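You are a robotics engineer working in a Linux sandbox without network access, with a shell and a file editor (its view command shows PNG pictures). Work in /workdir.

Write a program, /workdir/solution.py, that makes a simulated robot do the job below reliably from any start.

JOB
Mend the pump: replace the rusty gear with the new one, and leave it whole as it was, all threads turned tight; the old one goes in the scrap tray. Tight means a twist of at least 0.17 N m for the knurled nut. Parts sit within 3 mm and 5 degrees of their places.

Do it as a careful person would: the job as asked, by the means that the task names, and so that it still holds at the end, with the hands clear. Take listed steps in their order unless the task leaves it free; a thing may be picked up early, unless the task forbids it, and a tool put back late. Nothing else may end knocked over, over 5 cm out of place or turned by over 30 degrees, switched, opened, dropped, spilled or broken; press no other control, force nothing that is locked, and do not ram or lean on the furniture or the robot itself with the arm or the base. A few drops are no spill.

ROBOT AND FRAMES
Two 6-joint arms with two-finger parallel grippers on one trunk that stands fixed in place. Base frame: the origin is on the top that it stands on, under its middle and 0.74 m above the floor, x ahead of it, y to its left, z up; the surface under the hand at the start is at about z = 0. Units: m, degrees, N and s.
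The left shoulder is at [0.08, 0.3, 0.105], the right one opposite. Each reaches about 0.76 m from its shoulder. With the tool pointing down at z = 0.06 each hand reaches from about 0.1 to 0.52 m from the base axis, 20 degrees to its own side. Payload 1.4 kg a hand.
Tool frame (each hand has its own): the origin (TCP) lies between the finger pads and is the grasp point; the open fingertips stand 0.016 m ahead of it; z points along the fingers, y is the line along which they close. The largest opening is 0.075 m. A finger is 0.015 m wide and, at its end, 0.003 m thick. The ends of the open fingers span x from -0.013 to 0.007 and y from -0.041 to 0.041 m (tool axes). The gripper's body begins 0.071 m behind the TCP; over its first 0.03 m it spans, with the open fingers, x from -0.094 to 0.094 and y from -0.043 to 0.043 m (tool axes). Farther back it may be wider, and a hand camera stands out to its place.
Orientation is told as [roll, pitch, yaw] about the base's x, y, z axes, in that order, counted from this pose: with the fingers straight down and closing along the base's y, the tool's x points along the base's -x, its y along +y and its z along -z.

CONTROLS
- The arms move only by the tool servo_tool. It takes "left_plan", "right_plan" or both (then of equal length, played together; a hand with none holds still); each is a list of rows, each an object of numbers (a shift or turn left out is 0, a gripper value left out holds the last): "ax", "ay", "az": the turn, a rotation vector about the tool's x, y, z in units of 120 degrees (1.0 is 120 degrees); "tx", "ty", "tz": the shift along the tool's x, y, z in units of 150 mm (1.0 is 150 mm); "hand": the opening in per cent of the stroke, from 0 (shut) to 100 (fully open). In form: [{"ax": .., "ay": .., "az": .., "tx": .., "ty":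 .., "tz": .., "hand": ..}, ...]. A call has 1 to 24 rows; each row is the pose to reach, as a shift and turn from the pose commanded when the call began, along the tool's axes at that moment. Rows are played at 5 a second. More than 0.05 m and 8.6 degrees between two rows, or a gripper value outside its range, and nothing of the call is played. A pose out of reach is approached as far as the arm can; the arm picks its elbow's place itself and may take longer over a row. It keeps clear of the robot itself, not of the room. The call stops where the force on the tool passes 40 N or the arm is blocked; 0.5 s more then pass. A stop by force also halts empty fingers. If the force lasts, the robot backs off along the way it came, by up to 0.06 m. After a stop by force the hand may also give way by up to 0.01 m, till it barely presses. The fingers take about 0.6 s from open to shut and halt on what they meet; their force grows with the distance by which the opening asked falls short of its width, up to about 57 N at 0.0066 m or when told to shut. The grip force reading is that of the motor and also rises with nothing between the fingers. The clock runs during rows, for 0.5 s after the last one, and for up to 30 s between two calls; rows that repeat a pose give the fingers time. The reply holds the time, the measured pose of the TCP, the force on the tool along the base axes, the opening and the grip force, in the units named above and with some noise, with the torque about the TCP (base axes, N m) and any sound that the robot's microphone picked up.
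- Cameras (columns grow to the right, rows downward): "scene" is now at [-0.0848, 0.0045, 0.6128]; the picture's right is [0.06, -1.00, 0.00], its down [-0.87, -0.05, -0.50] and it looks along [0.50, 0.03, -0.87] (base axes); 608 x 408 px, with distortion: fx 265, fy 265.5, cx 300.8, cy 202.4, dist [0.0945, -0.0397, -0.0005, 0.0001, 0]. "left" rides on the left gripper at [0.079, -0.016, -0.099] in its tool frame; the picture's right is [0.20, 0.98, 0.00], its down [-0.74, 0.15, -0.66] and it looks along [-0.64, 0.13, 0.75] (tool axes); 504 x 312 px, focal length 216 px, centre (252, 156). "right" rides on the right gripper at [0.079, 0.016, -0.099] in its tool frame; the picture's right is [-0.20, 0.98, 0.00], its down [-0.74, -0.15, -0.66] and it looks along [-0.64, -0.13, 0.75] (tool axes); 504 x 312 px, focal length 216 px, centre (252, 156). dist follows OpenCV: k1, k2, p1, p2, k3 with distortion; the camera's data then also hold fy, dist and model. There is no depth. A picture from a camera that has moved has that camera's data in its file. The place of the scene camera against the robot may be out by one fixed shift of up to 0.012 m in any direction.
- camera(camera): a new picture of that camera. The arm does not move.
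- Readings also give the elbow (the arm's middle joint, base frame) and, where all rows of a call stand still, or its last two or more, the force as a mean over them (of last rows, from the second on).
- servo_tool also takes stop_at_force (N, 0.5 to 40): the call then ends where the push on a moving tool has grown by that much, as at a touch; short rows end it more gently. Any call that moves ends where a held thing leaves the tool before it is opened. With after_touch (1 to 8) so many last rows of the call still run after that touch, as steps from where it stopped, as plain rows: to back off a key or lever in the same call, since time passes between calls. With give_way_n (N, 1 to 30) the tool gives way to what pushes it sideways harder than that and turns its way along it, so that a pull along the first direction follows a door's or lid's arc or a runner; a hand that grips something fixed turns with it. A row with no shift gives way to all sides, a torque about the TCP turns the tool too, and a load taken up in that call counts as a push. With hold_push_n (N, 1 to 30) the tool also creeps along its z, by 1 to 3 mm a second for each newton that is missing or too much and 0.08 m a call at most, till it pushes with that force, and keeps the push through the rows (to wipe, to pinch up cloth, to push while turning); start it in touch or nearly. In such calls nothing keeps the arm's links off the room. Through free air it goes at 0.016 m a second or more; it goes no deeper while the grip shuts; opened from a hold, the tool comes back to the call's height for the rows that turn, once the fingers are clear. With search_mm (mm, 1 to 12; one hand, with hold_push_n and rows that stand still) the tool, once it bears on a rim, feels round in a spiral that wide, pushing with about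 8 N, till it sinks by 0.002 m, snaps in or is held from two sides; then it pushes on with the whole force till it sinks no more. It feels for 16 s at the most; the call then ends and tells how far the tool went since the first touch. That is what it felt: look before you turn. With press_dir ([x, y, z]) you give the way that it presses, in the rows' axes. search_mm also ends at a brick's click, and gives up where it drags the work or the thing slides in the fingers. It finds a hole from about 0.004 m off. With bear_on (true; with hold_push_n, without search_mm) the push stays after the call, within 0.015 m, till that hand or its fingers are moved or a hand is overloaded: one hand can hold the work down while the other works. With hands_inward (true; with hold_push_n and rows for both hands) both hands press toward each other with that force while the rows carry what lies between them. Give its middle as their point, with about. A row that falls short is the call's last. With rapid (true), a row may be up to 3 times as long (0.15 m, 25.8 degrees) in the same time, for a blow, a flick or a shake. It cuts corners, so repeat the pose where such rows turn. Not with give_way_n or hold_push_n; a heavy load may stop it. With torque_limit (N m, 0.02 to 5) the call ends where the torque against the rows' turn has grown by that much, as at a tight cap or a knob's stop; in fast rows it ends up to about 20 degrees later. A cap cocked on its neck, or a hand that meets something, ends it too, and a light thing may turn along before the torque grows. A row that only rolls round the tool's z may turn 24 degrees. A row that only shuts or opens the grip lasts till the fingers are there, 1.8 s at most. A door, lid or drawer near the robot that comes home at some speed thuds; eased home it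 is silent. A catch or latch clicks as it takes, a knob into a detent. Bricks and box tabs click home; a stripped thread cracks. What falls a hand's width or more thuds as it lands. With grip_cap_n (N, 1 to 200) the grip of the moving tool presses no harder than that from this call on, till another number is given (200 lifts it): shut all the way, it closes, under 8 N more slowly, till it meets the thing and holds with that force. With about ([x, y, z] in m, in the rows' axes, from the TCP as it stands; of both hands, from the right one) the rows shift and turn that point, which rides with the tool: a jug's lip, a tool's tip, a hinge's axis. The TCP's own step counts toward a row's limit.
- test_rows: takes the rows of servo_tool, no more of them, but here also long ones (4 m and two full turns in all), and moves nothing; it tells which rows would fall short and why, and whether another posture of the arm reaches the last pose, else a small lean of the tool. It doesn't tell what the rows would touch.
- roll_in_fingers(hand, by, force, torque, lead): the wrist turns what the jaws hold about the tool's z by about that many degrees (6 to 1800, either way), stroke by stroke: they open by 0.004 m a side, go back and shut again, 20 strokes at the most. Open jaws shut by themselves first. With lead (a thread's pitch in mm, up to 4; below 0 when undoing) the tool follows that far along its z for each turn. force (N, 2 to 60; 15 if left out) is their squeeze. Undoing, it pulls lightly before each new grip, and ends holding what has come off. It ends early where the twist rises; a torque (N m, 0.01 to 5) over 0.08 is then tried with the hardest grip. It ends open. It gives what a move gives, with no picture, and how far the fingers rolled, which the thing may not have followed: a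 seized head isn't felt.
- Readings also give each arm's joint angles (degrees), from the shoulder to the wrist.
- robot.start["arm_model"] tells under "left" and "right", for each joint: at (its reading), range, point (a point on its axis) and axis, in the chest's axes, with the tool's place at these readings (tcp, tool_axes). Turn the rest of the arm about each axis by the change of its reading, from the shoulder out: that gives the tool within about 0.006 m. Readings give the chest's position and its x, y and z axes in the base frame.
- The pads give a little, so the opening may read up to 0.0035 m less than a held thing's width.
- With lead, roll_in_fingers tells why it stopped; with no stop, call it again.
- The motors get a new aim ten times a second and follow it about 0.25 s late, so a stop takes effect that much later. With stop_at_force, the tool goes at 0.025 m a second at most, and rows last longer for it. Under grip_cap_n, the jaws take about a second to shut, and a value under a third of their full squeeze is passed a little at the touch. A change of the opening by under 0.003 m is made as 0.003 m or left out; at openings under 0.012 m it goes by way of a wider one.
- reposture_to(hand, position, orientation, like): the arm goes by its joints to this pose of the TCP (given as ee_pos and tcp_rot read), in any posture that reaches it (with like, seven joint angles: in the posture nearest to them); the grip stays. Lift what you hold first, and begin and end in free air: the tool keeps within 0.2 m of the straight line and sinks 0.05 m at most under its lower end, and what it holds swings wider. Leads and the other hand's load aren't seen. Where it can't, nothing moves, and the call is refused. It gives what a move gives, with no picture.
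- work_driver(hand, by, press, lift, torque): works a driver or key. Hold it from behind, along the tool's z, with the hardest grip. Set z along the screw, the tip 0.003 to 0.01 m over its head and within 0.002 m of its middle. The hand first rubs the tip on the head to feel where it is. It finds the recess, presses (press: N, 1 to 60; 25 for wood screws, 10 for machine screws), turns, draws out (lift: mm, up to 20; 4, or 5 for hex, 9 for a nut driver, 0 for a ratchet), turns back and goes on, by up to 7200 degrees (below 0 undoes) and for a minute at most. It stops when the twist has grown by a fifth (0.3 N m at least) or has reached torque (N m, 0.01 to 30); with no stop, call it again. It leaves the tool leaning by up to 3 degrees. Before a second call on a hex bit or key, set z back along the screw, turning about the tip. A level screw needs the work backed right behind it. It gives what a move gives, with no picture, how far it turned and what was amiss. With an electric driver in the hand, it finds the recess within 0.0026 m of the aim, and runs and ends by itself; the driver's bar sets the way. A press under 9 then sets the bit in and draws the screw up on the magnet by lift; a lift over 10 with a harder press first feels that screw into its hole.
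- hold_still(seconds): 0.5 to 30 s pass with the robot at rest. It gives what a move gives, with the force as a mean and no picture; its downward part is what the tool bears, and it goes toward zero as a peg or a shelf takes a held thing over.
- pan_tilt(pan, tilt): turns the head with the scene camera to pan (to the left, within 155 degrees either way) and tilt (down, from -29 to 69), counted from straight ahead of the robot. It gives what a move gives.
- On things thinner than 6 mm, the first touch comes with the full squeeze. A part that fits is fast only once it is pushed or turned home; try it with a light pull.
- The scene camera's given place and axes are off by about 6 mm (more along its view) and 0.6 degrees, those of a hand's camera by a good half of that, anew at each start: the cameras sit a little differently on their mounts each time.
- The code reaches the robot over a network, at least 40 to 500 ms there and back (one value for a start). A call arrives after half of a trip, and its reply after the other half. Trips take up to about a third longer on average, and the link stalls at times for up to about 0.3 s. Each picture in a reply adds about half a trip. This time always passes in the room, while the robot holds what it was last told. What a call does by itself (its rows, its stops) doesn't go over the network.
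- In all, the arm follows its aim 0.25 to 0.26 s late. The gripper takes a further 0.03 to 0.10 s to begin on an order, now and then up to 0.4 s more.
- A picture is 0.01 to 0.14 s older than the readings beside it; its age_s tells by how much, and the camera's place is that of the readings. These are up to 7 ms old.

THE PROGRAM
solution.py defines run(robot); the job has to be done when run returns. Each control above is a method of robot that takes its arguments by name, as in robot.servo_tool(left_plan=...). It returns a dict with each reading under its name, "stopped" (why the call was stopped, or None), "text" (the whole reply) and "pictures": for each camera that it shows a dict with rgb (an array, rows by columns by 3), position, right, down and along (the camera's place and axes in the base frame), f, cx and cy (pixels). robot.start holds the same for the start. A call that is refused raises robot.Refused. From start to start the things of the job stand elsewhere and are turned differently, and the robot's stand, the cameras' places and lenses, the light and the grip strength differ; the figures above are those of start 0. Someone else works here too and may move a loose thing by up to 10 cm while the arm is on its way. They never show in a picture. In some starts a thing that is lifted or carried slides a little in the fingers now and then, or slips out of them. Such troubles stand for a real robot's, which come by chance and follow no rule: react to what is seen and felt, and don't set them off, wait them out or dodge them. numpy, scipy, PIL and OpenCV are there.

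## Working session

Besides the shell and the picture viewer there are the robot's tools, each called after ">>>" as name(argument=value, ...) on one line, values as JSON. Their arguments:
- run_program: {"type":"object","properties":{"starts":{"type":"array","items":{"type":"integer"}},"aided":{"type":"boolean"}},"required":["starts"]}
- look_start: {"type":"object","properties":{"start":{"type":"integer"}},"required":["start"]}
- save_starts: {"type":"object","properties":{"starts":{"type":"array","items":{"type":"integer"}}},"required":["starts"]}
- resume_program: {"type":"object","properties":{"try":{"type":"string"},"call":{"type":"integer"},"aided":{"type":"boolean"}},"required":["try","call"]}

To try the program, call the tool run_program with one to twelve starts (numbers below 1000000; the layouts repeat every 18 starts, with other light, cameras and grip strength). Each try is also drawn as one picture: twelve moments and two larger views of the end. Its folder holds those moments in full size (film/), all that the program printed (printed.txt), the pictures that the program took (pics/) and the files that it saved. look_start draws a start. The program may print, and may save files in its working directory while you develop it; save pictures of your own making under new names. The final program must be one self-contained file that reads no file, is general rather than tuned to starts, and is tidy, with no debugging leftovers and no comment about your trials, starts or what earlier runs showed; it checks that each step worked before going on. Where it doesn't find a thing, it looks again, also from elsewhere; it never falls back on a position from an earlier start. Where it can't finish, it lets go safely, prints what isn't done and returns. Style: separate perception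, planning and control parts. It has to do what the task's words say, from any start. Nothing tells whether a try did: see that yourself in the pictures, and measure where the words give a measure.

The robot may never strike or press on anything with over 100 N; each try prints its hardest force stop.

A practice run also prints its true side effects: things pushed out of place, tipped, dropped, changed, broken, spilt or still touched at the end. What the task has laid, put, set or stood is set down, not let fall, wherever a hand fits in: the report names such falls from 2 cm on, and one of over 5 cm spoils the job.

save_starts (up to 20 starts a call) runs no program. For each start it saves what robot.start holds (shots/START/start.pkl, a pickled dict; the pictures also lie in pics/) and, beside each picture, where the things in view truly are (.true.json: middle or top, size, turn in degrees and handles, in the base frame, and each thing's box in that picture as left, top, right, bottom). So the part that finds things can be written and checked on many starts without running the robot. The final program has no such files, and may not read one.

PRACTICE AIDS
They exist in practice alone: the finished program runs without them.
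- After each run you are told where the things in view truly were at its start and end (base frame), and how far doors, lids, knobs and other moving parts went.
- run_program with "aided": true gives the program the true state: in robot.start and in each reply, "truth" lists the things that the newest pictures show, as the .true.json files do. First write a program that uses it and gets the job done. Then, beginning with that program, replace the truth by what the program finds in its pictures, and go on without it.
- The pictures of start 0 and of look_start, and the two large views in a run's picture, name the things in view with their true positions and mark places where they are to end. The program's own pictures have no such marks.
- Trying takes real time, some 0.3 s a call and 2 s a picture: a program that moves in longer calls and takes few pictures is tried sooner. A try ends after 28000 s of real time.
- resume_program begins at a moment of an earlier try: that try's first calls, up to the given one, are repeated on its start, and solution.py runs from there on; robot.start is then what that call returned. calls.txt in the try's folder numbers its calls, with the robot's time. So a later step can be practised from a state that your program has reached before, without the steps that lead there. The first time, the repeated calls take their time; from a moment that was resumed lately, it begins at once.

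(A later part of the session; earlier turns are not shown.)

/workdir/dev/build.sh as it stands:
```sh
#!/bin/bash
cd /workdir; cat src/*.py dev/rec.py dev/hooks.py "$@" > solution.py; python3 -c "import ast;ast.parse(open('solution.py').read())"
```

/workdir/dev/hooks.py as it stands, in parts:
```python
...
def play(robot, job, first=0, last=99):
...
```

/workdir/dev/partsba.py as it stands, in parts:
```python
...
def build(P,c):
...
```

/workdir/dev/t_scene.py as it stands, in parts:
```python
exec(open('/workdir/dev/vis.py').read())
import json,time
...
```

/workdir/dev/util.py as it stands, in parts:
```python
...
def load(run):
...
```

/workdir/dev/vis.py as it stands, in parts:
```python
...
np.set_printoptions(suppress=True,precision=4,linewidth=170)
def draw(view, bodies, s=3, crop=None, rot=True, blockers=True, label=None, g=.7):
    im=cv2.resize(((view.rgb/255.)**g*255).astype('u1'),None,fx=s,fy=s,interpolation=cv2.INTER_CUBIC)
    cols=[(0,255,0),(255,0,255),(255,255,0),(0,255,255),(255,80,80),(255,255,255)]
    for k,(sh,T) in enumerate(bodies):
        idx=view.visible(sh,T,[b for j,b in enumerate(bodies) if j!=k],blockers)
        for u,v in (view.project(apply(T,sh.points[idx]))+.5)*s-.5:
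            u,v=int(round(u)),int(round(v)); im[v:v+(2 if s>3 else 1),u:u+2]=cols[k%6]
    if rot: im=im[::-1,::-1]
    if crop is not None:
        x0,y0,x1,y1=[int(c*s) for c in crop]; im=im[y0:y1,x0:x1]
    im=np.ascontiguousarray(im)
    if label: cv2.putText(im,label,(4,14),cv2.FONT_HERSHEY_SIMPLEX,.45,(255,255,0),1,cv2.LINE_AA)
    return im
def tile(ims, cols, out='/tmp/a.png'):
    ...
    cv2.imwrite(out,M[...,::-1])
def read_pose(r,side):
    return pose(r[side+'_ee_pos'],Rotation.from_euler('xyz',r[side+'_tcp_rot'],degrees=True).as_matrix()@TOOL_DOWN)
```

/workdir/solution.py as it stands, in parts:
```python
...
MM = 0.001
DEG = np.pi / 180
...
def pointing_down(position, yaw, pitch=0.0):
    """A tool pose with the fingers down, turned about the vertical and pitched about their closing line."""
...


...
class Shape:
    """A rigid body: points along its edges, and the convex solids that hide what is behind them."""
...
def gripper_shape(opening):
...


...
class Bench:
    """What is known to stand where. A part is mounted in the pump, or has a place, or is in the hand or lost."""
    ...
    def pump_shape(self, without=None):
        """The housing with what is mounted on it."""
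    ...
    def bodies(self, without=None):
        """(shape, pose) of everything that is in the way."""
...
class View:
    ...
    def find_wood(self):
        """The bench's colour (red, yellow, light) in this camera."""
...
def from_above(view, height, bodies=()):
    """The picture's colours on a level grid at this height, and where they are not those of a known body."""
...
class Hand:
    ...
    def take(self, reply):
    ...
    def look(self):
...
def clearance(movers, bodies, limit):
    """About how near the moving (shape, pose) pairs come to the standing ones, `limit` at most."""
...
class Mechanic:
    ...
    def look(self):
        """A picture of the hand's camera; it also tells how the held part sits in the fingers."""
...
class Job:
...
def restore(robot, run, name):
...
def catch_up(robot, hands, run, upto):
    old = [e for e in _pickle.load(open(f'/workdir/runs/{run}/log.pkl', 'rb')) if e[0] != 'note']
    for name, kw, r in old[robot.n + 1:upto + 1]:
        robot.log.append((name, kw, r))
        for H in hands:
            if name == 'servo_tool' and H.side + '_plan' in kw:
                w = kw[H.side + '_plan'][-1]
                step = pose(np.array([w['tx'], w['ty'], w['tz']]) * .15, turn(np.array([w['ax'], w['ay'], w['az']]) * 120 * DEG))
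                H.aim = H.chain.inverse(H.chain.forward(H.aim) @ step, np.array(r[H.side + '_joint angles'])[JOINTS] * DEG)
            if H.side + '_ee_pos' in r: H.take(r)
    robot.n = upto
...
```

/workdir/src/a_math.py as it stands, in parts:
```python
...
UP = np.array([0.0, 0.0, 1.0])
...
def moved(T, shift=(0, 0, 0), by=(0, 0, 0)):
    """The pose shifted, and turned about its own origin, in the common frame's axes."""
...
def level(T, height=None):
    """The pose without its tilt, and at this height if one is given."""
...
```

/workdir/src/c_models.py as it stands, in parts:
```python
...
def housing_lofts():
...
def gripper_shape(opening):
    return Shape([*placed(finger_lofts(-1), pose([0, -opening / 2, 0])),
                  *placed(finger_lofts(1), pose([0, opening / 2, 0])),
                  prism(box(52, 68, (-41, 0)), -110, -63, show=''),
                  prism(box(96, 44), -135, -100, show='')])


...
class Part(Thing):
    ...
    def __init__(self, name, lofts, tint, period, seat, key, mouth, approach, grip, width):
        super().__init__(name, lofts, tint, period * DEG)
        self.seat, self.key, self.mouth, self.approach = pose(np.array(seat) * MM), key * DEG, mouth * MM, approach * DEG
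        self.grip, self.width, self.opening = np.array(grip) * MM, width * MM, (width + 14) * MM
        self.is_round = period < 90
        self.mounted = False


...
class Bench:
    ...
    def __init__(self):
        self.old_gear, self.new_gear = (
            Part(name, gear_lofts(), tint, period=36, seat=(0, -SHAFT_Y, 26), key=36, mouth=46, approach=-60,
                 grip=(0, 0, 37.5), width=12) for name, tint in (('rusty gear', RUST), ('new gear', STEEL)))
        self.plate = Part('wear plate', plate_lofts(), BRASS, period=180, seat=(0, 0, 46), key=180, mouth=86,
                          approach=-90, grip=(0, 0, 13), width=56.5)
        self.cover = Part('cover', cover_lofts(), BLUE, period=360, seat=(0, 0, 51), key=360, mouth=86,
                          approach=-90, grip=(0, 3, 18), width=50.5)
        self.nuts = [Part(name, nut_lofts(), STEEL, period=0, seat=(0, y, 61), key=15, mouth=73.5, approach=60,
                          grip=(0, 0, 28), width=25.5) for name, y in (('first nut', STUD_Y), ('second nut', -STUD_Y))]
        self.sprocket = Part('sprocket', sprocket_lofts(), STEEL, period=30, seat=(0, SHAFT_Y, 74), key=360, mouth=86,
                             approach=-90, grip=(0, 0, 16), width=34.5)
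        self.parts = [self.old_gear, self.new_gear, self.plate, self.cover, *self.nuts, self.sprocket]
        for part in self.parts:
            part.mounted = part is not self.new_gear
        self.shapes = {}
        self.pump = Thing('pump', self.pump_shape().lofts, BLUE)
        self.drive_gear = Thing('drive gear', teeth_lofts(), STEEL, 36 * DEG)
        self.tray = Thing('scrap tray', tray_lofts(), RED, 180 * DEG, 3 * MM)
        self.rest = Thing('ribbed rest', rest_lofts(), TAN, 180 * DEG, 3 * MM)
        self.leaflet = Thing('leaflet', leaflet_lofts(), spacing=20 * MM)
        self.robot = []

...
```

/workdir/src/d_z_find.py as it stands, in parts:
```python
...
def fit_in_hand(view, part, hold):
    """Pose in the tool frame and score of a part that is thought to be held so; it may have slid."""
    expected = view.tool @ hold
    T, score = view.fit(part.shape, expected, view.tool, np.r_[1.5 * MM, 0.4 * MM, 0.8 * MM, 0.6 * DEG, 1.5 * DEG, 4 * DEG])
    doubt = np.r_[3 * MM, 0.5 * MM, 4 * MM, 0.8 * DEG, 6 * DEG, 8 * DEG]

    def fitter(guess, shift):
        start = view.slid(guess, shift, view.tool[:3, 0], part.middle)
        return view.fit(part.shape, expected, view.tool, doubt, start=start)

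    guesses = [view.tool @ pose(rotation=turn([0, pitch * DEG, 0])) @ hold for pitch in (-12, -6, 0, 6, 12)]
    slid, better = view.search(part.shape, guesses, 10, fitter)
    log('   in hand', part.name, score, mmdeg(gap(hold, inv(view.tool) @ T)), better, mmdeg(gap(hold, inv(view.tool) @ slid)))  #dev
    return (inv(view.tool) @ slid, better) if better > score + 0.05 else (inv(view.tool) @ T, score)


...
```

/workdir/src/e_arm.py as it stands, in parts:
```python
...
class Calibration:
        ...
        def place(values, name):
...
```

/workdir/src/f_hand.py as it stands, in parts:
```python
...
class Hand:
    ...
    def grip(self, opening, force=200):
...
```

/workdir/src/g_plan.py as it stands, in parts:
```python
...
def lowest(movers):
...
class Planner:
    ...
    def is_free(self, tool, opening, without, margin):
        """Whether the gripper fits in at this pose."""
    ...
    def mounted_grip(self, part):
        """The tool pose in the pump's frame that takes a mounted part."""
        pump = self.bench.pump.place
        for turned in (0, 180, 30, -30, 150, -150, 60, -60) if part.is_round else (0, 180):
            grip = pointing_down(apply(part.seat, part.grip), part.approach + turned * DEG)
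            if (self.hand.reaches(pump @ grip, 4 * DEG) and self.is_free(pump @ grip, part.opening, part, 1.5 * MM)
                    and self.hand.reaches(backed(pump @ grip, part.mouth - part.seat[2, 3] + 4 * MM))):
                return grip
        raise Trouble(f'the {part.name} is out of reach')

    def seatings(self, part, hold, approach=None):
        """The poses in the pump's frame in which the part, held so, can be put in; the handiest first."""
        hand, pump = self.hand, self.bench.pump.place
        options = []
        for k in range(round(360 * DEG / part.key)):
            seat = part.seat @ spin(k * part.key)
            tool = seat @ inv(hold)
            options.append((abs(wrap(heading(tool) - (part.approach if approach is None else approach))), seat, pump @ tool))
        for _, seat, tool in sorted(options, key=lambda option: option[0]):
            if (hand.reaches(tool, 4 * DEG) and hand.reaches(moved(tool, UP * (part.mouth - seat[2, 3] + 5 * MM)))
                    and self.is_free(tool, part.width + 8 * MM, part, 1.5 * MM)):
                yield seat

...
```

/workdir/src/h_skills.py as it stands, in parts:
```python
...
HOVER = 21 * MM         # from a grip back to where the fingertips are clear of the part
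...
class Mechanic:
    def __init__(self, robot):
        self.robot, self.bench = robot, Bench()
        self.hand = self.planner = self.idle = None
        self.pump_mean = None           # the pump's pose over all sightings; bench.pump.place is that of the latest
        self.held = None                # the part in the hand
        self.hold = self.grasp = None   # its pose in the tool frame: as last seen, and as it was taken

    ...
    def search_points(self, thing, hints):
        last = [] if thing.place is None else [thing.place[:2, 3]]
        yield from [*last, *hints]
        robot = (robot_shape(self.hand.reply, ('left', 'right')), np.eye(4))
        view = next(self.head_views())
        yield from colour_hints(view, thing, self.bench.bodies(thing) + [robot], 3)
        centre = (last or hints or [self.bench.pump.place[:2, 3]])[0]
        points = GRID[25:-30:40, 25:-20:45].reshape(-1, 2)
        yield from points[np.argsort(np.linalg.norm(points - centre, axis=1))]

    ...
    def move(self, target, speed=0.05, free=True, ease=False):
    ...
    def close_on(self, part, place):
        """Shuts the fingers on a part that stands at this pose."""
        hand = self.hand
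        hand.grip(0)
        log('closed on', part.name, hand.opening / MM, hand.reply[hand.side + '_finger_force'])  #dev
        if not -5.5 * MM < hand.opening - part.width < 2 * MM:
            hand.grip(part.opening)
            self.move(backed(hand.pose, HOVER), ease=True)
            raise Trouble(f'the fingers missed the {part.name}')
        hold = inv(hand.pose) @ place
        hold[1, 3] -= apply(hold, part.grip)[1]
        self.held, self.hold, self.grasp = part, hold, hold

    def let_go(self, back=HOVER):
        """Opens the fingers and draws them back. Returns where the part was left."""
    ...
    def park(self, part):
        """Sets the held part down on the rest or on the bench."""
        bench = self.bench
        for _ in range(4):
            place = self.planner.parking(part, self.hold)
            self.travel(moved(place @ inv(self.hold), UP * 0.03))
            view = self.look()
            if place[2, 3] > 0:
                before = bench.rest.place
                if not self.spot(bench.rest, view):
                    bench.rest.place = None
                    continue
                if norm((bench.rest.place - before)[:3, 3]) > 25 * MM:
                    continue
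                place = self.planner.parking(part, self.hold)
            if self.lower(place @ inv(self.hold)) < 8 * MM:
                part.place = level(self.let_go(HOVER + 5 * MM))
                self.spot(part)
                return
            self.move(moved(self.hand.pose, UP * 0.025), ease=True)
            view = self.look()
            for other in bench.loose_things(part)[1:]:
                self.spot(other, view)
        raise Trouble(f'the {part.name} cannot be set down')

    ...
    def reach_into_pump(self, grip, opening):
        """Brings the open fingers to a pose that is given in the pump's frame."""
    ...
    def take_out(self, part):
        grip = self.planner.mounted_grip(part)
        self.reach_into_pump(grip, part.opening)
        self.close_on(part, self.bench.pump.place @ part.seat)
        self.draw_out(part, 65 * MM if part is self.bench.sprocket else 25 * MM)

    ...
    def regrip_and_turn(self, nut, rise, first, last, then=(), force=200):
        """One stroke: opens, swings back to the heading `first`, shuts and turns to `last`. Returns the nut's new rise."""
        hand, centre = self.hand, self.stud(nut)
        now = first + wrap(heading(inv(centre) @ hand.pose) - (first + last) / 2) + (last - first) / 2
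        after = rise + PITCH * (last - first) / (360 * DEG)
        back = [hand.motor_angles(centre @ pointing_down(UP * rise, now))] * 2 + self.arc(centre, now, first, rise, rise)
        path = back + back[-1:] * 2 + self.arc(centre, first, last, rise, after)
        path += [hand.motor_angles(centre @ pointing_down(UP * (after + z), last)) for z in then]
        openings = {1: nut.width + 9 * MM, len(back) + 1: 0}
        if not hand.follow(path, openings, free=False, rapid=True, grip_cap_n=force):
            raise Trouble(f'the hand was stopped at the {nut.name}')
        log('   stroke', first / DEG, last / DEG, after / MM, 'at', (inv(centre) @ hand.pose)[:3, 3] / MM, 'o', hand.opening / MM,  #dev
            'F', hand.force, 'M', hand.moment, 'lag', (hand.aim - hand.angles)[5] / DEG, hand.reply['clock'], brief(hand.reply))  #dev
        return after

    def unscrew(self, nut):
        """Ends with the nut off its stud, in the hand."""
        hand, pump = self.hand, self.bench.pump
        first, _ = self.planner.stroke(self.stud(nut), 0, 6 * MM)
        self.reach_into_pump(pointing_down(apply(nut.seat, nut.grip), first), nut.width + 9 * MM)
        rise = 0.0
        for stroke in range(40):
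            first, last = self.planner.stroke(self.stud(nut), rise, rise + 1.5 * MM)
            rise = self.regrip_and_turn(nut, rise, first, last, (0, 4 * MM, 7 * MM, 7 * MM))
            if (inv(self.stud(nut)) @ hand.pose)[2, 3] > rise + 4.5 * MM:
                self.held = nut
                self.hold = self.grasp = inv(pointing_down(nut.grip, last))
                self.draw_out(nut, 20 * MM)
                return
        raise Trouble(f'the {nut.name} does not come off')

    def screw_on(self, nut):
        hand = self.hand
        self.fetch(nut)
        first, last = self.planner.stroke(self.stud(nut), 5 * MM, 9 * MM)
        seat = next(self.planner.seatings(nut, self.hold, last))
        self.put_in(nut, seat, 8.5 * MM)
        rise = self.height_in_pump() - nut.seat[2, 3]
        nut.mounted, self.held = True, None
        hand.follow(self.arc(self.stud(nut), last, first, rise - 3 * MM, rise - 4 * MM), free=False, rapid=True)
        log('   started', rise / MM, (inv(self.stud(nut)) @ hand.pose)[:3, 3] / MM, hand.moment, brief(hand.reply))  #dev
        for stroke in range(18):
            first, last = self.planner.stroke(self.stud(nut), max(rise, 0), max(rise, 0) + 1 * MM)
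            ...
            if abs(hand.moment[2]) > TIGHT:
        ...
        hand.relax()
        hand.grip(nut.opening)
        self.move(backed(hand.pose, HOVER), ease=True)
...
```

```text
7 8r/113/0.0s -90 7r/120/0.0s [176.0, 126.0] 0 17r/119/0.1s [[-114.0, 66.0], [-114.0, 66.0], [-114.0, 66.0]] 17r/116/0.2s [188.0, 66.0] -45 19r/126/0.1s [[-131.0, 49.0], [-131.0, 49.0], [-131.0, 49.0]] 6r/116/0.1s [152.0, 30.0] 0 16r/119/0.1s -90 22r/118/0.4s [281.0, 394.0] 0 19r/120/0.1s -90 9r/89/0.0s [361.0, 395.0] 0 19r/110/0.1s -30 17r/118/0.1s 21r/145/0.2s tray lean 4 18r/104/0.1s new gear 12 9 -60 0 -24 wear plate 12 4 -90 0 -90 cover 12 2 -90 0 -90 first nut 12 12 -60 0 60 second nut 12 12 -75 0 60 sprocket 12 5 -90 0 -90
8 7r/121/0.0s -90 9r/118/0.0s [224.0, 150.0] 0 15r/121/0.1s [[-110.0, 70.0], [-110.0, 70.0], [-110.0, 70.0]] 17r/116/0.2s [236.0, 90.0] 0 17r/127/0.1s [[-126.0, 54.0], [-126.0, 54.0], [-126.0, 54.0]] 7r/116/0.1s [176.0, 102.0] 0 16r/126/0.1s -90 20r/117/0.3s [333.0, 388.0] 0 18r/120/0.1s -90 9r/87/0.0s [413.0, 388.0] 0 19r/110/0.1s -30 17r/118/0.1s 21r/138/0.2s tray lean 12 18r/100/0.1s new gear 12 12 0 0 -72 wear plate 12 4 -90 0 -90 cover 12 4 -90 0 -90 first nut 12 12 -45 0 60 second nut 12 12 -60 0 60 sprocket 12 7 -90 0 -90
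9 17r/116/0.2s -90 8r/117/0.0s [224.0, 54.0] 0 16r/120/0.1s [[-126.0, 54.0], [-126.0, 54.0], [-126.0, 54.0]] 17r/116/0.2s [236.0, -6.0] 0 16r/126/0.1s [[-137.0, 43.0], [-137.0, 43.0], [-27.0, 63.0]] 7r/116/0.1s [236.0, 114.0] 0 16r/129/0.1s -90 20r/122/0.3s [345.0, 296.0] 0 19r/125/0.1s -90 9r/92/0.0s [425.0, 296.0] 0 19r/111/0.1s -30 17r/112/0.1s 21r/134/0.2s tray lean 28 18r/90/0.2s new gear 12 0 -60 24 wear plate 12 4 -90 0 -90 cover 12 2 -90 0 -90 first nut 12 12 -60 0 60 second nut 12 12 -45 0 60 sprocket 12 6 -90 0 -90
10 14r/118/0.1s -90 7r/117/0.0s [224.0, 150.0] 0 16r/121/0.1s [[-110.0, 70.0], [-110.0, 70.0], [-110.0, 70.0]] 16r/116/0.2s [236.0, 90.0] 0 16r/127/0.1s [[-126.0, 54.0], [-126.0, 54.0], [-126.0, 54.0]] 6r/116/0.1s [176.0, 102.0] 0 16r/126/0.1s -90 20r/117/0.3s [325.0, 384.0] 0 18r/120/0.1s -90 9r/88/0.0s [405.0, 384.0] 0 19r/110/0.1s -30 17r/118/0.1s 21r/138/0.2s tray lean 8 18r/101/0.1s new gear 12 12 -45 0 -45 wear plate 12 4 -90 0 -90 cover 12 4 -90 0 -90 first nut 12 12 -45 0 60 second nut 12 12 -60 0 60 sprocket 12 7 -90 0 -90
11 12r/114/0.0s -90 8r/120/0.0s [224.0, 150.0] 0 16r/121/0.1s [[-110.0, 70.0], [-110.0, 70.0], [-110.0, 70.0]] 17r/116/0.2s [236.0, 90.0] 0 17r/127/0.1s [[-126.0, 54.0], [-126.0, 54.0], [-126.0, 54.0]] 6r/116/0.1s [176.0, 102.0] 0 16r/126/0.1s -90 20r/117/0.3s [322.0, 399.0] 1 19r/120/0.1s -90 9r/88/0.0s [402.0, 400.0] 1 19r/110/0.1s -30 17r/118/0.1s 21r/140/0.2s tray lean 8 18r/102/0.1s new gear 12 12 -60 0 -24 wear plate 12 4 -89 0 -90 cover 12 4 -89 0 -90 first nut 12 12 -45 0 60 second nut 12 12 -60 0 60 sprocket 12 7 -90 0 -90
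12 12r/113/0.0s -90 7r/117/0.0s [224.0, 90.0] 0 15r/122/0.1s [[-126.0, 54.0], [-126.0, 54.0], [-126.0, 54.0]] 17r/116/0.2s [236.0, -30.0] 0 17r/126/0.1s [[-137.0, 43.0], [-137.0, 43.0], [-27.0, 63.0]] 7r/116/0.1s [164.0, 78.0] -45 18r/128/0.1s -90 17r/121/0.3s [334.0, 291.0] 0 19r/126/0.1s -90 9r/93/0.0s [414.0, 291.0] 0 19r/111/0.1s -30 15r/113/0.1s 15r/134/0.2s tray lean 8 18r/102/0.1s new gear 12 12 -60 0 -24 wear plate 12 4 -90 0 -90 cover 12 2 -90 0 -90 first nut 12 12 -60 0 60 second nut 12 12 -60 0 60 sprocket 12 7 -90 0 -90
13 15r/119/0.2s -90 8r/119/0.0s [224.0, 150.0] 0 16r/121/0.1s [[-110.0, 70.0], [-110.0, 70.0], [-110.0, 70.0]] 17r/116/0.2s [236.0, 90.0] 0 17r/127/0.1s [[-126.0, 54.0], [-126.0, 54.0], [-126.0, 54.0]] 6r/116/0.1s [176.0, 102.0] 0 16r/126/0.1s -90 20r/117/0.3s [327.0, 373.0] 0 18r/120/0.1s -90 9r/88/0.0s [407.0, 373.0] 0 18r/110/0.1s -30 15r/118/0.1s 21r/139/0.2s tray lean 8 18r/100/0.1s new gear 12 12 -60 0 -24 wear plate 12 4 -90 0 -90 cover 12 4 -90 0 -90 first nut 12 12 -45 0 60 second nut 12 12 -60 0 60 sprocket 12 7 -90 0 -90
14 12r/119/0.0s -90 8r/117/0.0s [224.0, 150.0] 0 15r/121/0.1s [[-110.0, 70.0], [-110.0, 70.0], [-110.0, 70.0]] 17r/116/0.2s [236.0, 90.0] 0 16r/127/0.1s [[-126.0, 54.0], [-126.0, 54.0], [-126.0, 54.0]] 7r/116/0.1s [176.0, 102.0] 0 16r/126/0.1s -90 20r/117/0.3s [330.0, 378.0] -1 18r/120/0.1s -90 9r/88/0.0s [410.0, 377.0] -1 18r/110/0.1s -30 17r/118/0.1s 21r/137/0.2s tray lean 12 18r/100/0.1s new gear 12 12 -60 0 -24 wear plate 12 4 -91 0 -90 cover 12 4 -91 0 -90 first nut 12 12 -45 0 60 second nut 12 12 -60 0 60 sprocket 12 7 -90 0 -90
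15 16r/119/0.2s -90 7r/117/0.0s [224.0, 102.0] 0 16r/121/0.1s [[-118.0, 62.0], [-118.0, 62.0], [-118.0, 62.0]] 17r/116/0.2s [236.0, 42.0] 0 16r/126/0.1s [[-132.0, 48.0], [-132.0, 48.0], [-132.0, 48.0]] 6r/116/0.1s [236.0, 162.0] 0 16r/128/0.1s -90 17r/111/0.2s [327.0, 337.0] 0 18r/123/0.1s -90 9r/91/0.0s [407.0, 337.0] 0 19r/110/0.1s -30 15r/119/0.1s 21r/134/0.2s tray lean 20 18r/94/0.1s new gear 12 12 -60 0 -24 wear plate 12 4 -90 0 -90 cover 12 2 -90 0 -90 first nut 12 12 -60 0 60 second nut 12 12 -45 0 60 sprocket 12 6 -90 0 -90
16 9r/125/0.0s -90 7r/118/0.0s [224.0, 66.0] 0 17r/118/0.1s [[-110.0, 70.0], [-110.0, 70.0], [-110.0, 70.0]] 17r/116/0.2s [236.0, 186.0] 0 15r/123/0.1s [[-126.0, 54.0], [-126.0, 54.0], [-126.0, 54.0]] 7r/116/0.0s [164.0, 78.0] 0 16r/125/0.1s -90 21r/116/0.3s [337.0, 393.0] 0 19r/120/0.1s -90 9r/87/0.0s [417.0, 394.0] 0 19r/110/0.1s -30 17r/118/0.1s 21r/139/0.2s tray lean 8 18r/101/0.1s new gear 12 12 -45 0 -45 wear plate 12 4 -90 0 -90 cover 12 4 -90 0 -90 first nut 12 12 -30 0 60 second nut 12 12 -60 0 60 sprocket 12 7 -90 0 -90
17 15r/119/0.2s -90 7r/118/0.0s [224.0, 102.0] 0 16r/120/0.1s [[-118.0, 62.0], [-118.0, 62.0], [-118.0, 62.0]] 17r/116/0.2s [236.0, 42.0] 0 16r/126/0.1s [[-132.0, 48.0], [-132.0, 48.0], [-132.0, 48.0]] 6r/116/0.1s [236.0, 162.0] 0 16r/128/0.1s -90 17r/111/0.2s [336.0, 336.0] 1 18r/122/0.1s -90 9r/90/0.0s [416.0, 337.0] 1 19r/110/0.1s -30 15r/119/0.1s 21r/134/0.2s tray lean 20 18r/93/0.1s new gear 12 12 -60 0 -24 wear plate 12 4 -89 0 -90 cover 12 2 -89 0 -90 first nut 12 12 -60 0 60 second nut 12 12 -45 0 60 sprocket 12 6 -90 0 -90
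```

```bash
cd /workdir
cat > /tmp/g.py <<'E'
import os; os.chdir('/tmp')
exec(open('/workdir/solution.py').read())
B=Bench()
for p in B.parts: p.mounted=False
print([(y,round(clearance([(gripper_shape(.024),pointing_down((0,-.015,.0635),y*DEG))],[(B.pump_shape(),np.eye(4))],.02)/MM,1)) for y in range(-130,91,10)])
E
python3 /tmp/g.py; cat > dev/m.py <<'E'
def main(robot):
    play(robot, Job(robot), 0, 4)
E
dev/build.sh dev/m.py
```

```text
[(-130, np.float64(0.2)), (-120, np.float64(0.7)), (-110, np.float64(1.8)), (-100, np.float64(1.8)), (-90, np.float64(1.8)), (-80, np.float64(1.8)), (-70, np.float64(1.8)), (-60, np.float64(0.6)), (-50, np.float64(0.2)), (-40, np.float64(1.8)), (-30, np.float64(1.8)), (-20, np.float64(1.8)), (-10, np.float64(1.8)), (0, np.float64(1.8)), (10, np.float64(1.8)), (20, np.float64(0.7)), (30, np.float64(-1.4)), (40, np.float64(-4.0)), (50, np.float64(-4.7)), (60, np.float64(-4.3)), (70, np.float64(-2.3)), (80, np.float64(1.7)), (90, np.float64(1.8))]
```

>>> run_program(starts=[0], aided=true)

```text
start 0: the program crashed; ended at 116 s after 67 calls; force stops 0; side effects: none; picture: runs/016_start0/film.png
truly, at the start (base frame, m): new gear middle [0.226, -0.095, 0.018], turned 155.0 degrees; brass wear plate middle [0.34, 0.15, 0.049], turned -90.0 degrees; pump cover middle [0.34, 0.15, 0.062], turned -90.0 degrees; knurled nut middle [0.34, 0.2, 0.073], turned -90.0 degrees; knurled nut middle [0.34, 0.1, 0.073], turned -90.0 degrees; drive sprocket middle [0.34, 0.165, 0.079], turned -90.0 degrees; scrap tray top [0.36, -0.16, 0.004], turned -90.0 degrees; ribbed rest middle [0.37, 0.385, 0.009], turned -90.0 degrees; scrap tray middle [0.36, -0.16, 0.015], turned -90.0 degrees; leaflet middle [0.578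, 0.244, 0.133], turned -85.0 degrees
truly, at the end (base frame, m): long drive gear middle [0.34, 0.165, 0.056], turned -90.0 degrees; new gear middle [0.226, -0.095, 0.018], turned 155.0 degrees; brass wear plate middle [0.34, 0.15, 0.049], turned -90.0 degrees; pump cover middle [0.34, 0.15, 0.062], turned -90.0 degrees; knurled nut middle [0.34, 0.2, 0.073], turned -90.0 degrees; knurled nut middle [0.34, 0.1, 0.073], turned -90.0 degrees; drive sprocket middle [0.34, 0.165, 0.079], turned -90.0 degrees; scrap tray top [0.36, -0.16, 0.004], turned -90.0 degrees; ribbed rest middle [0.37, 0.385, 0.009], turned -90.0 degrees; scrap tray middle [0.36, -0.16, 0.015], turned -90.0 degrees; leaflet middle [0.578, 0.244, 0.133], turned -85.0 degrees
Traceback (most recent call last):
  File "solution.py", line 1808, in run
    try: main(rec)
         ~~~~^^^^^
  File "solution.py", line 1852, in main
    play(robot, Job(robot), 0, 4)
    ~~~~^^^^^^^^^^^^^^^^^^^^^^^^^
  File "solution.py", line 1849, in play
    step()
    ~~~~^^
  File "solution.py", line 1763, in <lambda>
    ('find the new gear', lambda: mechanic.seek(bench.new_gear, mechanic.gear_hints)),
                                  ~~~~~~~~~~~~~^^^^^^^^^^^^^^^^^^^^^^^^^^^^^^^^^^^^^
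  File "solution.py", line 1428, in seek
    self.travel(viewpoint, None if self.held else STROKE)
    ~~~~~~~~~~~^^^^^^^^^^^^^^^^^^^^^^^^^^^^^^^^^^^^^^^^^^
  File "solution.py", line 1465, in travel
    raise Trouble('the hand was stopped on its way')
<run_path>.Trouble: the hand was stopped on its way
```

```bash
cd /workdir && wc -l solution.py src/*; cut -c1-220 runs/016_start0/log.txt
```

```text
  1852 solution.py
   104 src/a_math.py
   143 src/b_shapes.py
   206 src/c_models.py
   201 src/d_view.py
   144 src/d_z_find.py
   129 src/e_arm.py
   179 src/f_hand.py
   181 src/g_plan.py
   460 src/h_skills.py
    37 src/i_job.py
  3636 total
0 ===== 0 survey the bench clock 0
0 survey pump 0.49 [333.58 145.04] 0.24
0 survey scrap tray 0.58 [ 353.72 -166.98] 0.24
0 survey ribbed rest 0.58 [363.45 380.98] -0.11
0 mount 0.65 [-3.6  -1.05 -1.12  0.09 -0.15  0.34]
0 mount 0.67 [ 1.12  4.97  2.54 -0.22  0.17 -0.1 ]
1 CHECKPOINT 1 call 1
1 ===== 1 find the pump with the hand clock 0.0
2 travelled 7 rows [ 3.22 -0.3   0.   -0.3  -0.55  0.02]
3 calibrate 0.55 [ 7.36  8.18 -1.26  1.    0.16 -1.39]
3    cal [ 0.3  -0.47  0.26 -0.36 -0.81  0.93  0.17] [339.36 146.9 ] -0.48
4 travelled 9 rows [-0.35  0.68  0.24  0.18  0.27 -0.28]
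5 calibrate 0.55 [ 2.1  -0.42  0.73 -0.23 -0.39 -0.18]
5    cal [ 0.54 -0.35  0.23 -0.19 -0.57  1.62  0.17] [339.02 146.5 ] -0.18
6 travelled 15 rows [ 0.14  0.71 -0.92  0.18  0.16  0.2 ]
7 calibrate 0.59 [ 0.59 -1.28 -0.74  0.45 -0.39  0.09]
7    cal [ 0.19  0.26 -0.58 -0.02 -0.82  0.87  0.14] [342.05 145.59] -0.62
8 travelled 9 rows [-0.15 -1.15 -0.37 -0.05  0.09 -0.12]
9 calibrate 0.56 [ 0.31 -0.81 -0.16 -0.02 -0.08 -0.13]
9    cal [ 0.26  0.31 -0.64 -0.01 -0.82  1.11  0.15] [342.09 144.98] -0.45
10 travelled 5 rows [-0.98  0.58 -0.14  0.31  0.15  0.08]
11 calibrate 0.56 [-0.68  0.15 -0.41 -0.13  0.11 -0.07]
11    cal [ 0.24  0.12 -0.43 -0.04 -0.8   1.02  0.15] [341.43 145.62] -0.52
11 CHECKPOINT 2 call 11
11 ===== 2 find the new gear clock 19.9
12 travelled 9 rows [-0.13  0.76 -0.36  0.1   0.03 -0.08]
13    spot new gear 0.0 None None T:(226,-95,0 y155 t0)
14 travelled 5 rows [ 1.01  1.06 -1.93  0.31  0.29  0.61]
15    spot new gear 0.0 None None T:(226,-95,0 y155 t0)
18 travelled 18 rows [ 0.14 -1.08  0.9  -0.1  -0.3  -0.44]
19    spot new gear 0.0 None None T:
20 travelled 16 rows [ 0.81 -2.11  1.79 -0.08 -0.8   0.4 ]
21    spot new gear 0.0 None None T:
22 travelled 16 rows [-0.06 -3.33  1.29 -0.37 -0.06  0.13]
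23    spot new gear 0.0 None None T:(226,-95,0 y155 t0)
24 travelled 12 rows [ 2.88  2.38 -1.22  0.3  -0.42  0.2 ]
25    spot new gear 0.0 None None T:(226,-95,0 y155 t0)
26 travelled 5 rows [ 0.11 -0.33  0.61 -0.42 -0.21  0.12]
27    spot new gear 0.0 None None T:(226,-95,0 y155 t0)
28 travelled 7 rows [ 1.31 -1.11 -1.46  0.04  0.17 -0.16]
29    spot new gear 0.0 None None T:(226,-95,0 y155 t0)
30 travelled 5 rows [-0.82  1.61  0.02  0.16 -0.25  0.03]
31    spot new gear 0.0 None None T:(226,-95,0 y155 t0)
32 travelled 9 rows [ 1.02 -1.72 -0.54 -0.09 -0.3  -0.39]
33    spot new gear 0.0 None None T:
34 travelled 5 rows [-0.25  4.15 -3.08  1.06 -0.04  0.05]
35    spot new gear 0.0 None None T:(226,-95,0 y155 t0)
36 travelled 9 rows [-1.12  0.91  2.79 -0.07  0.02 -0.16]
37    spot new gear 0.0 None None T:
38 travelled 5 rows [ 0.87 -0.77  2.24 -0.26 -0.35  0.25]
39    spot new gear 0.0 None None T:(226,-95,0 y155 t0)
40 travelled 9 rows [ 0.86  2.09 -1.17  0.47  0.02  0.09]
41    spot new gear 0.0 None None T:
42 travelled 13 rows [-0.06 -0.98 -0.13 -0.16  0.17  0.44]
43    spot new gear 0.0 None None T:(226,-95,0 y155 t0)
44 travelled 5 rows [ 0.15 -1.6  -0.88  0.54  0.05  0.14]
45    spot new gear 0.0 None None T:(226,-95,0 y155 t0)
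46 travelled 16 rows [-0.71  0.21 -0.8   0.07 -0.37 -0.84]
47    spot new gear 0.0 None None T:
48 travelled 12 rows [ 3.1   1.93  3.79 -0.4  -0.26  0.44]
49    spot new gear 0.0 None None T:
50 travelled 9 rows [ 0.75  0.59  0.17 -0.09  0.05 -0.07]
51    spot new gear 0.0 None None T:
52 travelled 7 rows [ 1.21 -2.05  0.01 -0.18 -0.38 -0.02]
53    spot new gear 0.0 None None T:
54 travelled 14 rows [ 0.7   3.26 -1.95  0.11  0.03  0.13]
55    spot new gear 0.0 None None T:
56 travelled 7 rows [-0.52 -1.9   5.09 -0.35 -0.04 -0.01]
57    spot new gear 0.0 None None T:
58 travelled 22 rows [-0.68  0.92  0.3  -0.21  0.01  0.05]
59    spot new gear 0.0 None None T:
61 travelled 29 rows [ 0.51  2.12 -7.67  0.88  0.55  0.29]
62    spot new gear 0.0 None None T:
63 travelled 22 rows [-1.29  0.32 -2.13 -0.51  0.35 -0.22]
64    spot new gear 0.0 None None T:
65 STOP left hand out of reach, approached as far as the arm can: row 5 (row 5: the arm would meet the robot's body; short by 0.023 m and 0.0 degrees)
```

```bash
cd /workdir && cat > dev/ld.py <<'E'
import os,sys,glob,pickle
_cwd=os.getcwd(); os.chdir('/tmp')
__name__='__ld__'
exec(compile(open('/workdir/solution.py').read(),'solution','exec'))
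os.chdir(_cwd)
_src=open('/workdir/dev/vis.py').read(); exec(_src[_src.index('def draw'):_src.index('def read_pose')])
def log(*a): print(*[np.round(x, 2) if isinstance(x, (np.ndarray, float, np.floating)) else x for x in a])
class _R:
    Refused=Exception
    def camera(s,camera): return s.next
def openrun(prefix,cp):
    run=os.path.basename(glob.glob(f'/workdir/runs/{prefix}*')[0]); R=_R(); R.log=[]
    job=restore(R,run,str(cp)); R.log=[e for e in pickle.load(open(f'/workdir/runs/{run}/log.pkl','rb')) if e[0]!='note']
    return job,R
def view_at(job,R,n):
    H=job.mechanic.hand
    for e in R.log[max(0,n-6):n]:
        if H.side+'_ee_pos' in e[2]: H.take(e[2])
    R.next=R.log[n][2]; return H.look()
E
cat > /tmp/t.py <<'E'
exec(open('/workdir/dev/ld.py').read())
job,R=openrun('016',2); B=job.bench
ims=[]
for n in (13,15):
    v=view_at(job,R,n); print(v.wood, v.find_wood())
    c,sh=from_above(v,.02,B.bodies(B.new_gear))
    ims+=[draw(v,[],1),np.clip(128+np.dstack([v.colours[...,0]*400,v.colours[...,0]*0,v.colours[...,1]*400]),0,255).astype('u1')[::-1,::-1],(np.clip(128+np.dstack([c[...,0]*400,c[...,0]*0,c[...,1]*400]),0,255)*sh[...,None]).astype('u1')[::-1,::-1]]
tile(ims,3)
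E
python3 /tmp/t.py
```

```text
[0.14951754 0.26917672 4.3933635 ] [ 0.08011532  0.17645502 -1.3756888 ]
[0.14951754 0.26917672 4.3933635 ] [ 0.08453965  0.24476242 -1.4659534 ]
```

View /tmp/a.png

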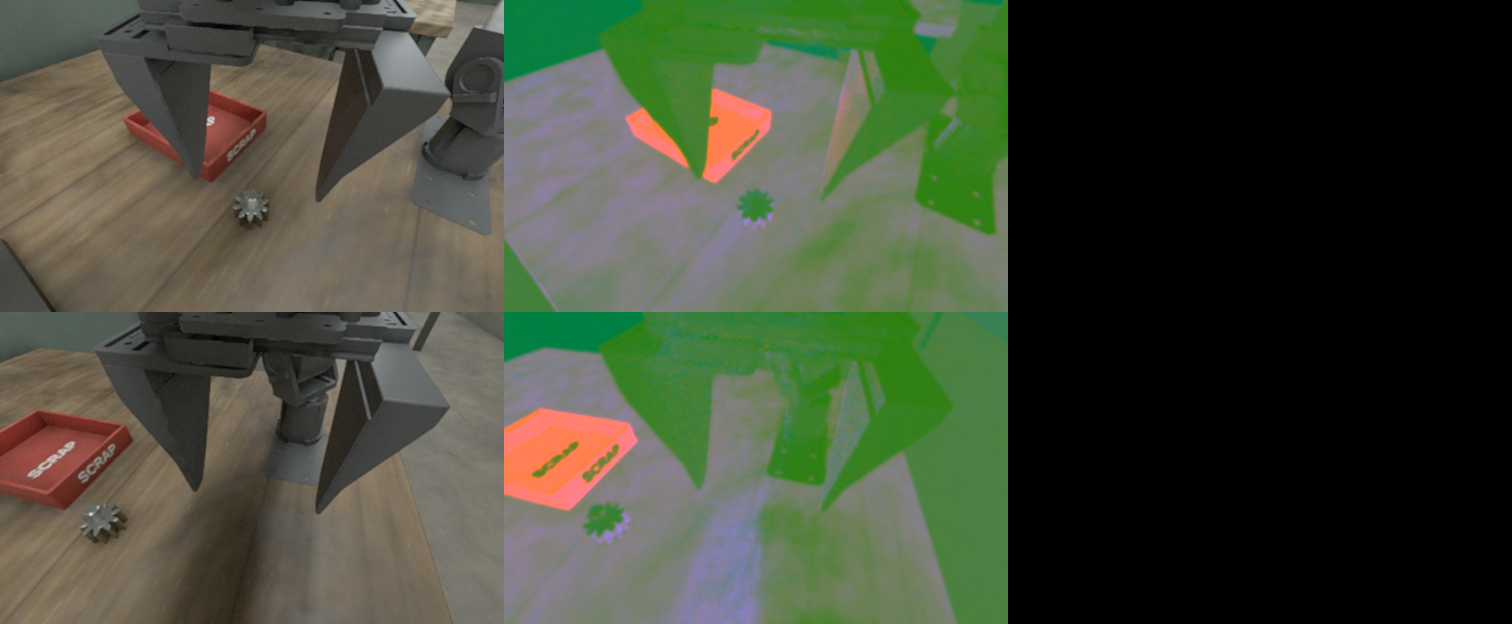

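```bash
cd /workdir && sed -i "s/prism(box(96, 44), -135, -100, show='')/prism(box(96, 44), -135, -100, show='', hides=False)/" src/c_models.py && dev/build.sh dev/m.py && cat > /tmp/g.py <<'E'
import os; os.chdir('/tmp')
exec(open('/workdir/solution.py').read())
B=Bench()
pins=Shape([l for l in housing_lofts() if l.rings[...,2].max()>.06])
for o in (.012,.020,.026):
  print(o,[(y,float(round(clearance([(gripper_shape(o),pointing_down((0,-.015,.0635),y*DEG))],[(pins,np.eye(4))],.02)/MM,1))) for y in range(-120,31,10)])
E
python3 /tmp/g.py
```

```text
0.012 [(-120, 2.0), (-110, 2.1), (-100, 2.9), (-90, 4.7), (-80, 2.9), (-70, 2.1), (-60, 2.3), (-50, 5.5), (-40, 6.8), (-30, 5.9), (-20, 6.1), (-10, 7.3), (0, 8.1), (10, 7.8), (20, 6.3), (30, 4.3)]
0.02 [(-120, 0.7), (-110, 2.0), (-100, 4.0), (-90, 7.3), (-80, 3.9), (-70, 2.0), (-60, 0.7), (-50, 2.1), (-40, 6.3), (-30, 3.7), (-20, 2.5), (-10, 3.5), (0, 4.3), (10, 4.0), (20, 2.6), (30, 0.5)]
0.026 [(-120, 0.7), (-110, 2.5), (-100, 5.3), (-90, 10.1), (-80, 5.9), (-70, 2.6), (-60, 0.6), (-50, -0.0), (-40, 3.3), (-30, 2.9), (-20, 0.9), (-10, 1.0), (0, 1.5), (10, 1.2), (20, -0.2), (30, -2.3)]
```

```bash
cd /workdir && python3 - <<'E'
p='/workdir/src/c_models.py'; s=open(p).read()
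s=s.replace("mouth=46, approach=-60","mouth=46, approach=-36")
s=s.replace("self.grip, self.width, self.opening = np.array(grip) * MM, width * MM, (width + 14) * MM","self.grip, self.width = np.array(grip) * MM, width * MM\n        self.opening, self.snug = (width + 15) * MM, (width + 9) * MM       # on the bench, and in the pump")
open(p,'w').write(s)
p='/workdir/src/g_plan.py'; s=open(p).read()
s=s.replace("self.is_free(pump @ grip, part.opening, part, 1.5 * MM)","self.is_free(pump @ grip, part.snug, part, 1 * MM)")
s=s.replace("self.is_free(tool, part.width + 8 * MM, part, 1.5 * MM)","self.is_free(moved(tool, UP * 1.5 * MM), part.snug, part, 1.5 * MM)")
open(p,'w').write(s)
p='/workdir/src/h_skills.py'; s=open(p).read()
s=s.replace("nut.width + 9 * MM","nut.snug").replace("self.reach_into_pump(grip, part.opening)","self.reach_into_pump(grip, part.snug)")
s=s.replace("""        self.held = None
        hand.grip(part.opening)""","""        self.held = None
        hand.grip(part.snug if part.mounted else part.opening)""").replace("""            hand.grip(part.opening)
            self.move(backed""","""            hand.grip(part.snug if part.mounted else part.opening)
            self.move(backed""").replace("hand.grip(nut.opening)","hand.grip(nut.snug)")
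s=s.replace("GRID[25:-30:40, 25:-20:45]","GRID[35:-40:35, 45:-20:40]")
open(p,'w').write(s)
E
dev/build.sh dev/m.py
```

```text
(no output)
```

>>> run_program(starts=[0], aided=true)

```text
start 0: the program ran to its end; ended at 151 s after 69 calls; force stops 0; side effects: none; picture: runs/017_start0/film.png
truly, at the start (base frame, m): new gear middle [0.226, -0.095, 0.018], turned 155.0 degrees; brass wear plate middle [0.34, 0.15, 0.049], turned -90.0 degrees; pump cover middle [0.34, 0.15, 0.062], turned -90.0 degrees; knurled nut middle [0.34, 0.2, 0.073], turned -90.0 degrees; knurled nut middle [0.34, 0.1, 0.073], turned -90.0 degrees; drive sprocket middle [0.34, 0.165, 0.079], turned -90.0 degrees; scrap tray top [0.36, -0.16, 0.004], turned -90.0 degrees; ribbed rest middle [0.37, 0.385, 0.009], turned -90.0 degrees; scrap tray middle [0.36, -0.16, 0.015], turned -90.0 degrees; leaflet middle [0.578, 0.244, 0.133], turned -85.0 degrees
truly, at the end (base frame, m): long drive gear middle [0.34, 0.165, 0.056], turned -90.0 degrees; new gear middle [0.226, -0.095, 0.018], turned 155.0 degrees; brass wear plate middle [0.34, 0.15, 0.049], turned -90.0 degrees; pump cover middle [0.34, 0.15, 0.062], turned -90.0 degrees; knurled nut middle [0.235, 0.096, 0.012], turned 69.0 degrees; knurled nut middle [0.34, 0.1, 0.073], turned -90.0 degrees; drive sprocket middle [0.222, 0.155, 0.006], turned -90.0 degrees; scrap tray top [0.36, -0.16, 0.004], turned -90.0 degrees; scrap tray middle [0.36, -0.16, 0.015], turned -90.0 degrees; ribbed rest middle [0.37, 0.385, 0.009], turned -90.0 degrees; leaflet middle [0.578, 0.244, 0.133], turned -85.0 degrees
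```

```bash
cd /workdir; cut -c1-240 $(ls -d runs/* | tail -1)/log.txt | tail -n +24
```

```text
11 CHECKPOINT 2 call 11
11 ===== 2 find the new gear clock 19.9
12 travelled 9 rows [ 2.25  1.83 -1.28  0.34 -0.34  0.06]
13    spot new gear 0.37 [ 225.64 -102.66    0.46    9.26] None T:(226,-95,0 y155 t0)
13 CHECKPOINT 3 call 13
13 ===== 3 take off the sprocket clock 23.3
14 travelled 11 rows [-1.4  -0.63  0.53 -0.29  0.16 -0.12]
15    pump 0.54 [ 0.51  0.03  0.46 -0.2  -0.03 -0.09]
17    settled [ 0.13 -0.5   1.92  0.19 -0.12 -0.1 ] 0
18 closed on sprocket 33.1 56.7
19 drawn 12.0 1.3 [ -5.8   3.4 -12.3] 
20 drawn 24.0 1.81 [ -7.1   4.7 -20.2] 
21 drawn 31.0 32.73 [ 1.7 -0.4 -1.3] heard: pop
22 travelled 12 rows [ 1.74 -0.28  2.14  0.1  -0.35  0.23]
23    in hand sprocket 0.45 [ 0.08 -0.11  0.22 -0.05 -1.08 -0.09] 0.46 [-1.21  0.05  1.66 -0.12 -2.91  0.06]
23    held at [-119.76    2.95   27.25] 1.04 hold [-0.2  -0.05 13.8 ] T:(221,155,25 y-90 t1)
25 lowered [-0.83  0.44  4.63  0.27  0.26 -0.18] [ 1.7 -3.2  9.1] -0.37
29    spot sprocket 0.45 [222.9  152.96   4.26  -0.92] [ 0.17  2.31 -0.77 -0.01 -0.01 -0.1 ] T:(222,155,0 y-90 t0)
29 CHECKPOINT 4 call 29
29 ===== 4 take off the first nut clock 45.1
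30 travelled 9 rows [ 2.22 -1.68 -0.04 -0.24  0.13  0.01]
31    pump 0.57 [-0.01  0.59  0.42  0.11  0.18 -0.04]
35    settled [ 0.78 -0.04  0.21  0.03 -0.23 -0.01] 1
36    stroke -109.55 70.45 0.62 at [-1.6  -0.66 -1.  ] o 24.7 F [ -3.9   0.2 -10.9] M [-0.31 -0.33 -0.11] lag 0.71 57.0 
38    stroke -109.55 70.45 1.25 at [-1.52 -0.36  0.62] o 24.7 F [ -5.5  -1.4 -10.7] M [-0.17 -0.16 -0.09] lag 0.79 63.8 
40    stroke -109.55 70.45 1.88 at [-1.55 -0.43  1.21] o 24.5 F [ -6.3   0.4 -11.2] M [-0.32 -0.35 -0.05] lag 0.66 70.8 
42    stroke -109.55 70.45 2.5 at [-1.33 -0.14  1.6 ] o 24.2 F [ -3.5  -1.2 -11. ] M [-0.19 -0.15 -0.1 ] lag 0.6 77.6 
44    stroke -109.55 70.45 3.12 at [-1.15 -0.16  3.12] o 23.3 F [-3.2 -0.3 -9.5] M [-0.24 -0.21 -0.13] lag 1.1 84.4 
46    stroke -109.55 70.45 3.75 at [-1.54 -0.39  3.81] o 23.3 F [-5.7 -0.8 -9.5] M [-0.3  -0.25 -0.1 ] lag 0.59 91.3 
48    stroke -109.55 70.45 4.38 at [-1.69 -0.63  3.73] o 23.3 F [ -5.2   0.5 -11.6] M [-0.28 -0.21 -0.07] lag 0.66 98.4 
50    stroke -109.55 70.45 5.0 at [-1.58 -0.59  4.33] o 23.3 F [ -6.9  -1.4 -11.4] M [-0.24 -0.28 -0.07] lag 0.71 105.2 
52    stroke -109.55 70.45 5.62 at [-1.65 -0.63  5.24] o 23.3 F [ -5.8  -0.9 -12.1] M [-0.27 -0.07 -0.08] lag 0.77 112.0 
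54    stroke -109.55 70.45 6.25 at [-1.74 -0.74  6.03] o 23.3 F [ -5.5  -1.  -11.3] M [-0.27 -0.27 -0.08] lag 0.85 118.8 
56    stroke -109.55 70.45 6.87 at [-1.87 -1.33  7.04] o 23.3 F [ -6.6  -0.1 -12.7] M [-0.21 -0.24 -0.12] lag 1.19 125.5 
58    stroke -109.55 70.45 7.5 at [-1.43 -0.55  7.33] o 23.3 F [-4.   0.1 -9.7] M [-0.28 -0.31 -0.09] lag 0.56 132.4 
60    stroke -109.55 70.45 8.12 at [ 0.36 -0.5  15.06] o 23.3 F [-0.8 -0.6 -3.1] M [-0.11 -0.02 -0.09] lag 0.59 139.4 
61 travelled 17 rows [ 0.15 -0.32  1.75 -0.2  -0.22  0.11]
62    in hand first nut 0.53 [-1.73  0.04  0.32 -0.06 -0.34 -0.05] 0.6 [-2.96  0.2   2.21 -0.14 -0.23 -0.17]
62    held at [-104.2   -54.25   25.42] 0.36 hold [-2.96  0.2  30.21] T:(235,98,27 y69 t1) (340,100,61 y-90 t0)
65 lowered [-0.09  0.29 -0.91 -0.04  0.02 -0.09] [1.7 0.4 6.7] -5.97
69    spot first nut 0.63 [235.44  90.6    0.36  -0.85] [-0.54  0.09  1.26 -0.02 -0.01 -0.12] T:(235,96,0 y69 t0) (340,100,61 y-90 t0)
69 CHECKPOINT 5 call 69
```

```bash
cd /workdir && python3 - <<'E'
p='/workdir/src/h_skills.py'; s=open(p).read()
s=s.replace("(0, 4 * MM, 7 * MM, 7 * MM)","(0, 6 * MM, 7 * MM)")
s=s.replace("""                part.place = level(self.let_go(HOVER + 5 * MM))
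""","""                tips = lowest([(self.hand.shape, self.hand.pose)])
                left = self.let_go(HOVER + 5 * MM)
                part.place = level(left, left[2, 3] if place[2, 3] > 0 else min(tips, left[2, 3]))
""")
open(p,'w').write(s)
p='/workdir/src/d_z_find.py'; s=open(p).read()
s=s.replace("better > score + 0.05","better > score + 0.12")
open(p,'w').write(s)
E
cat > dev/m.py <<'E'
def main(robot):
    play(robot, restore(robot, '017_start0', '5'), 5, 11)
E
dev/build.sh dev/m.py
```

```text
(no output)
```

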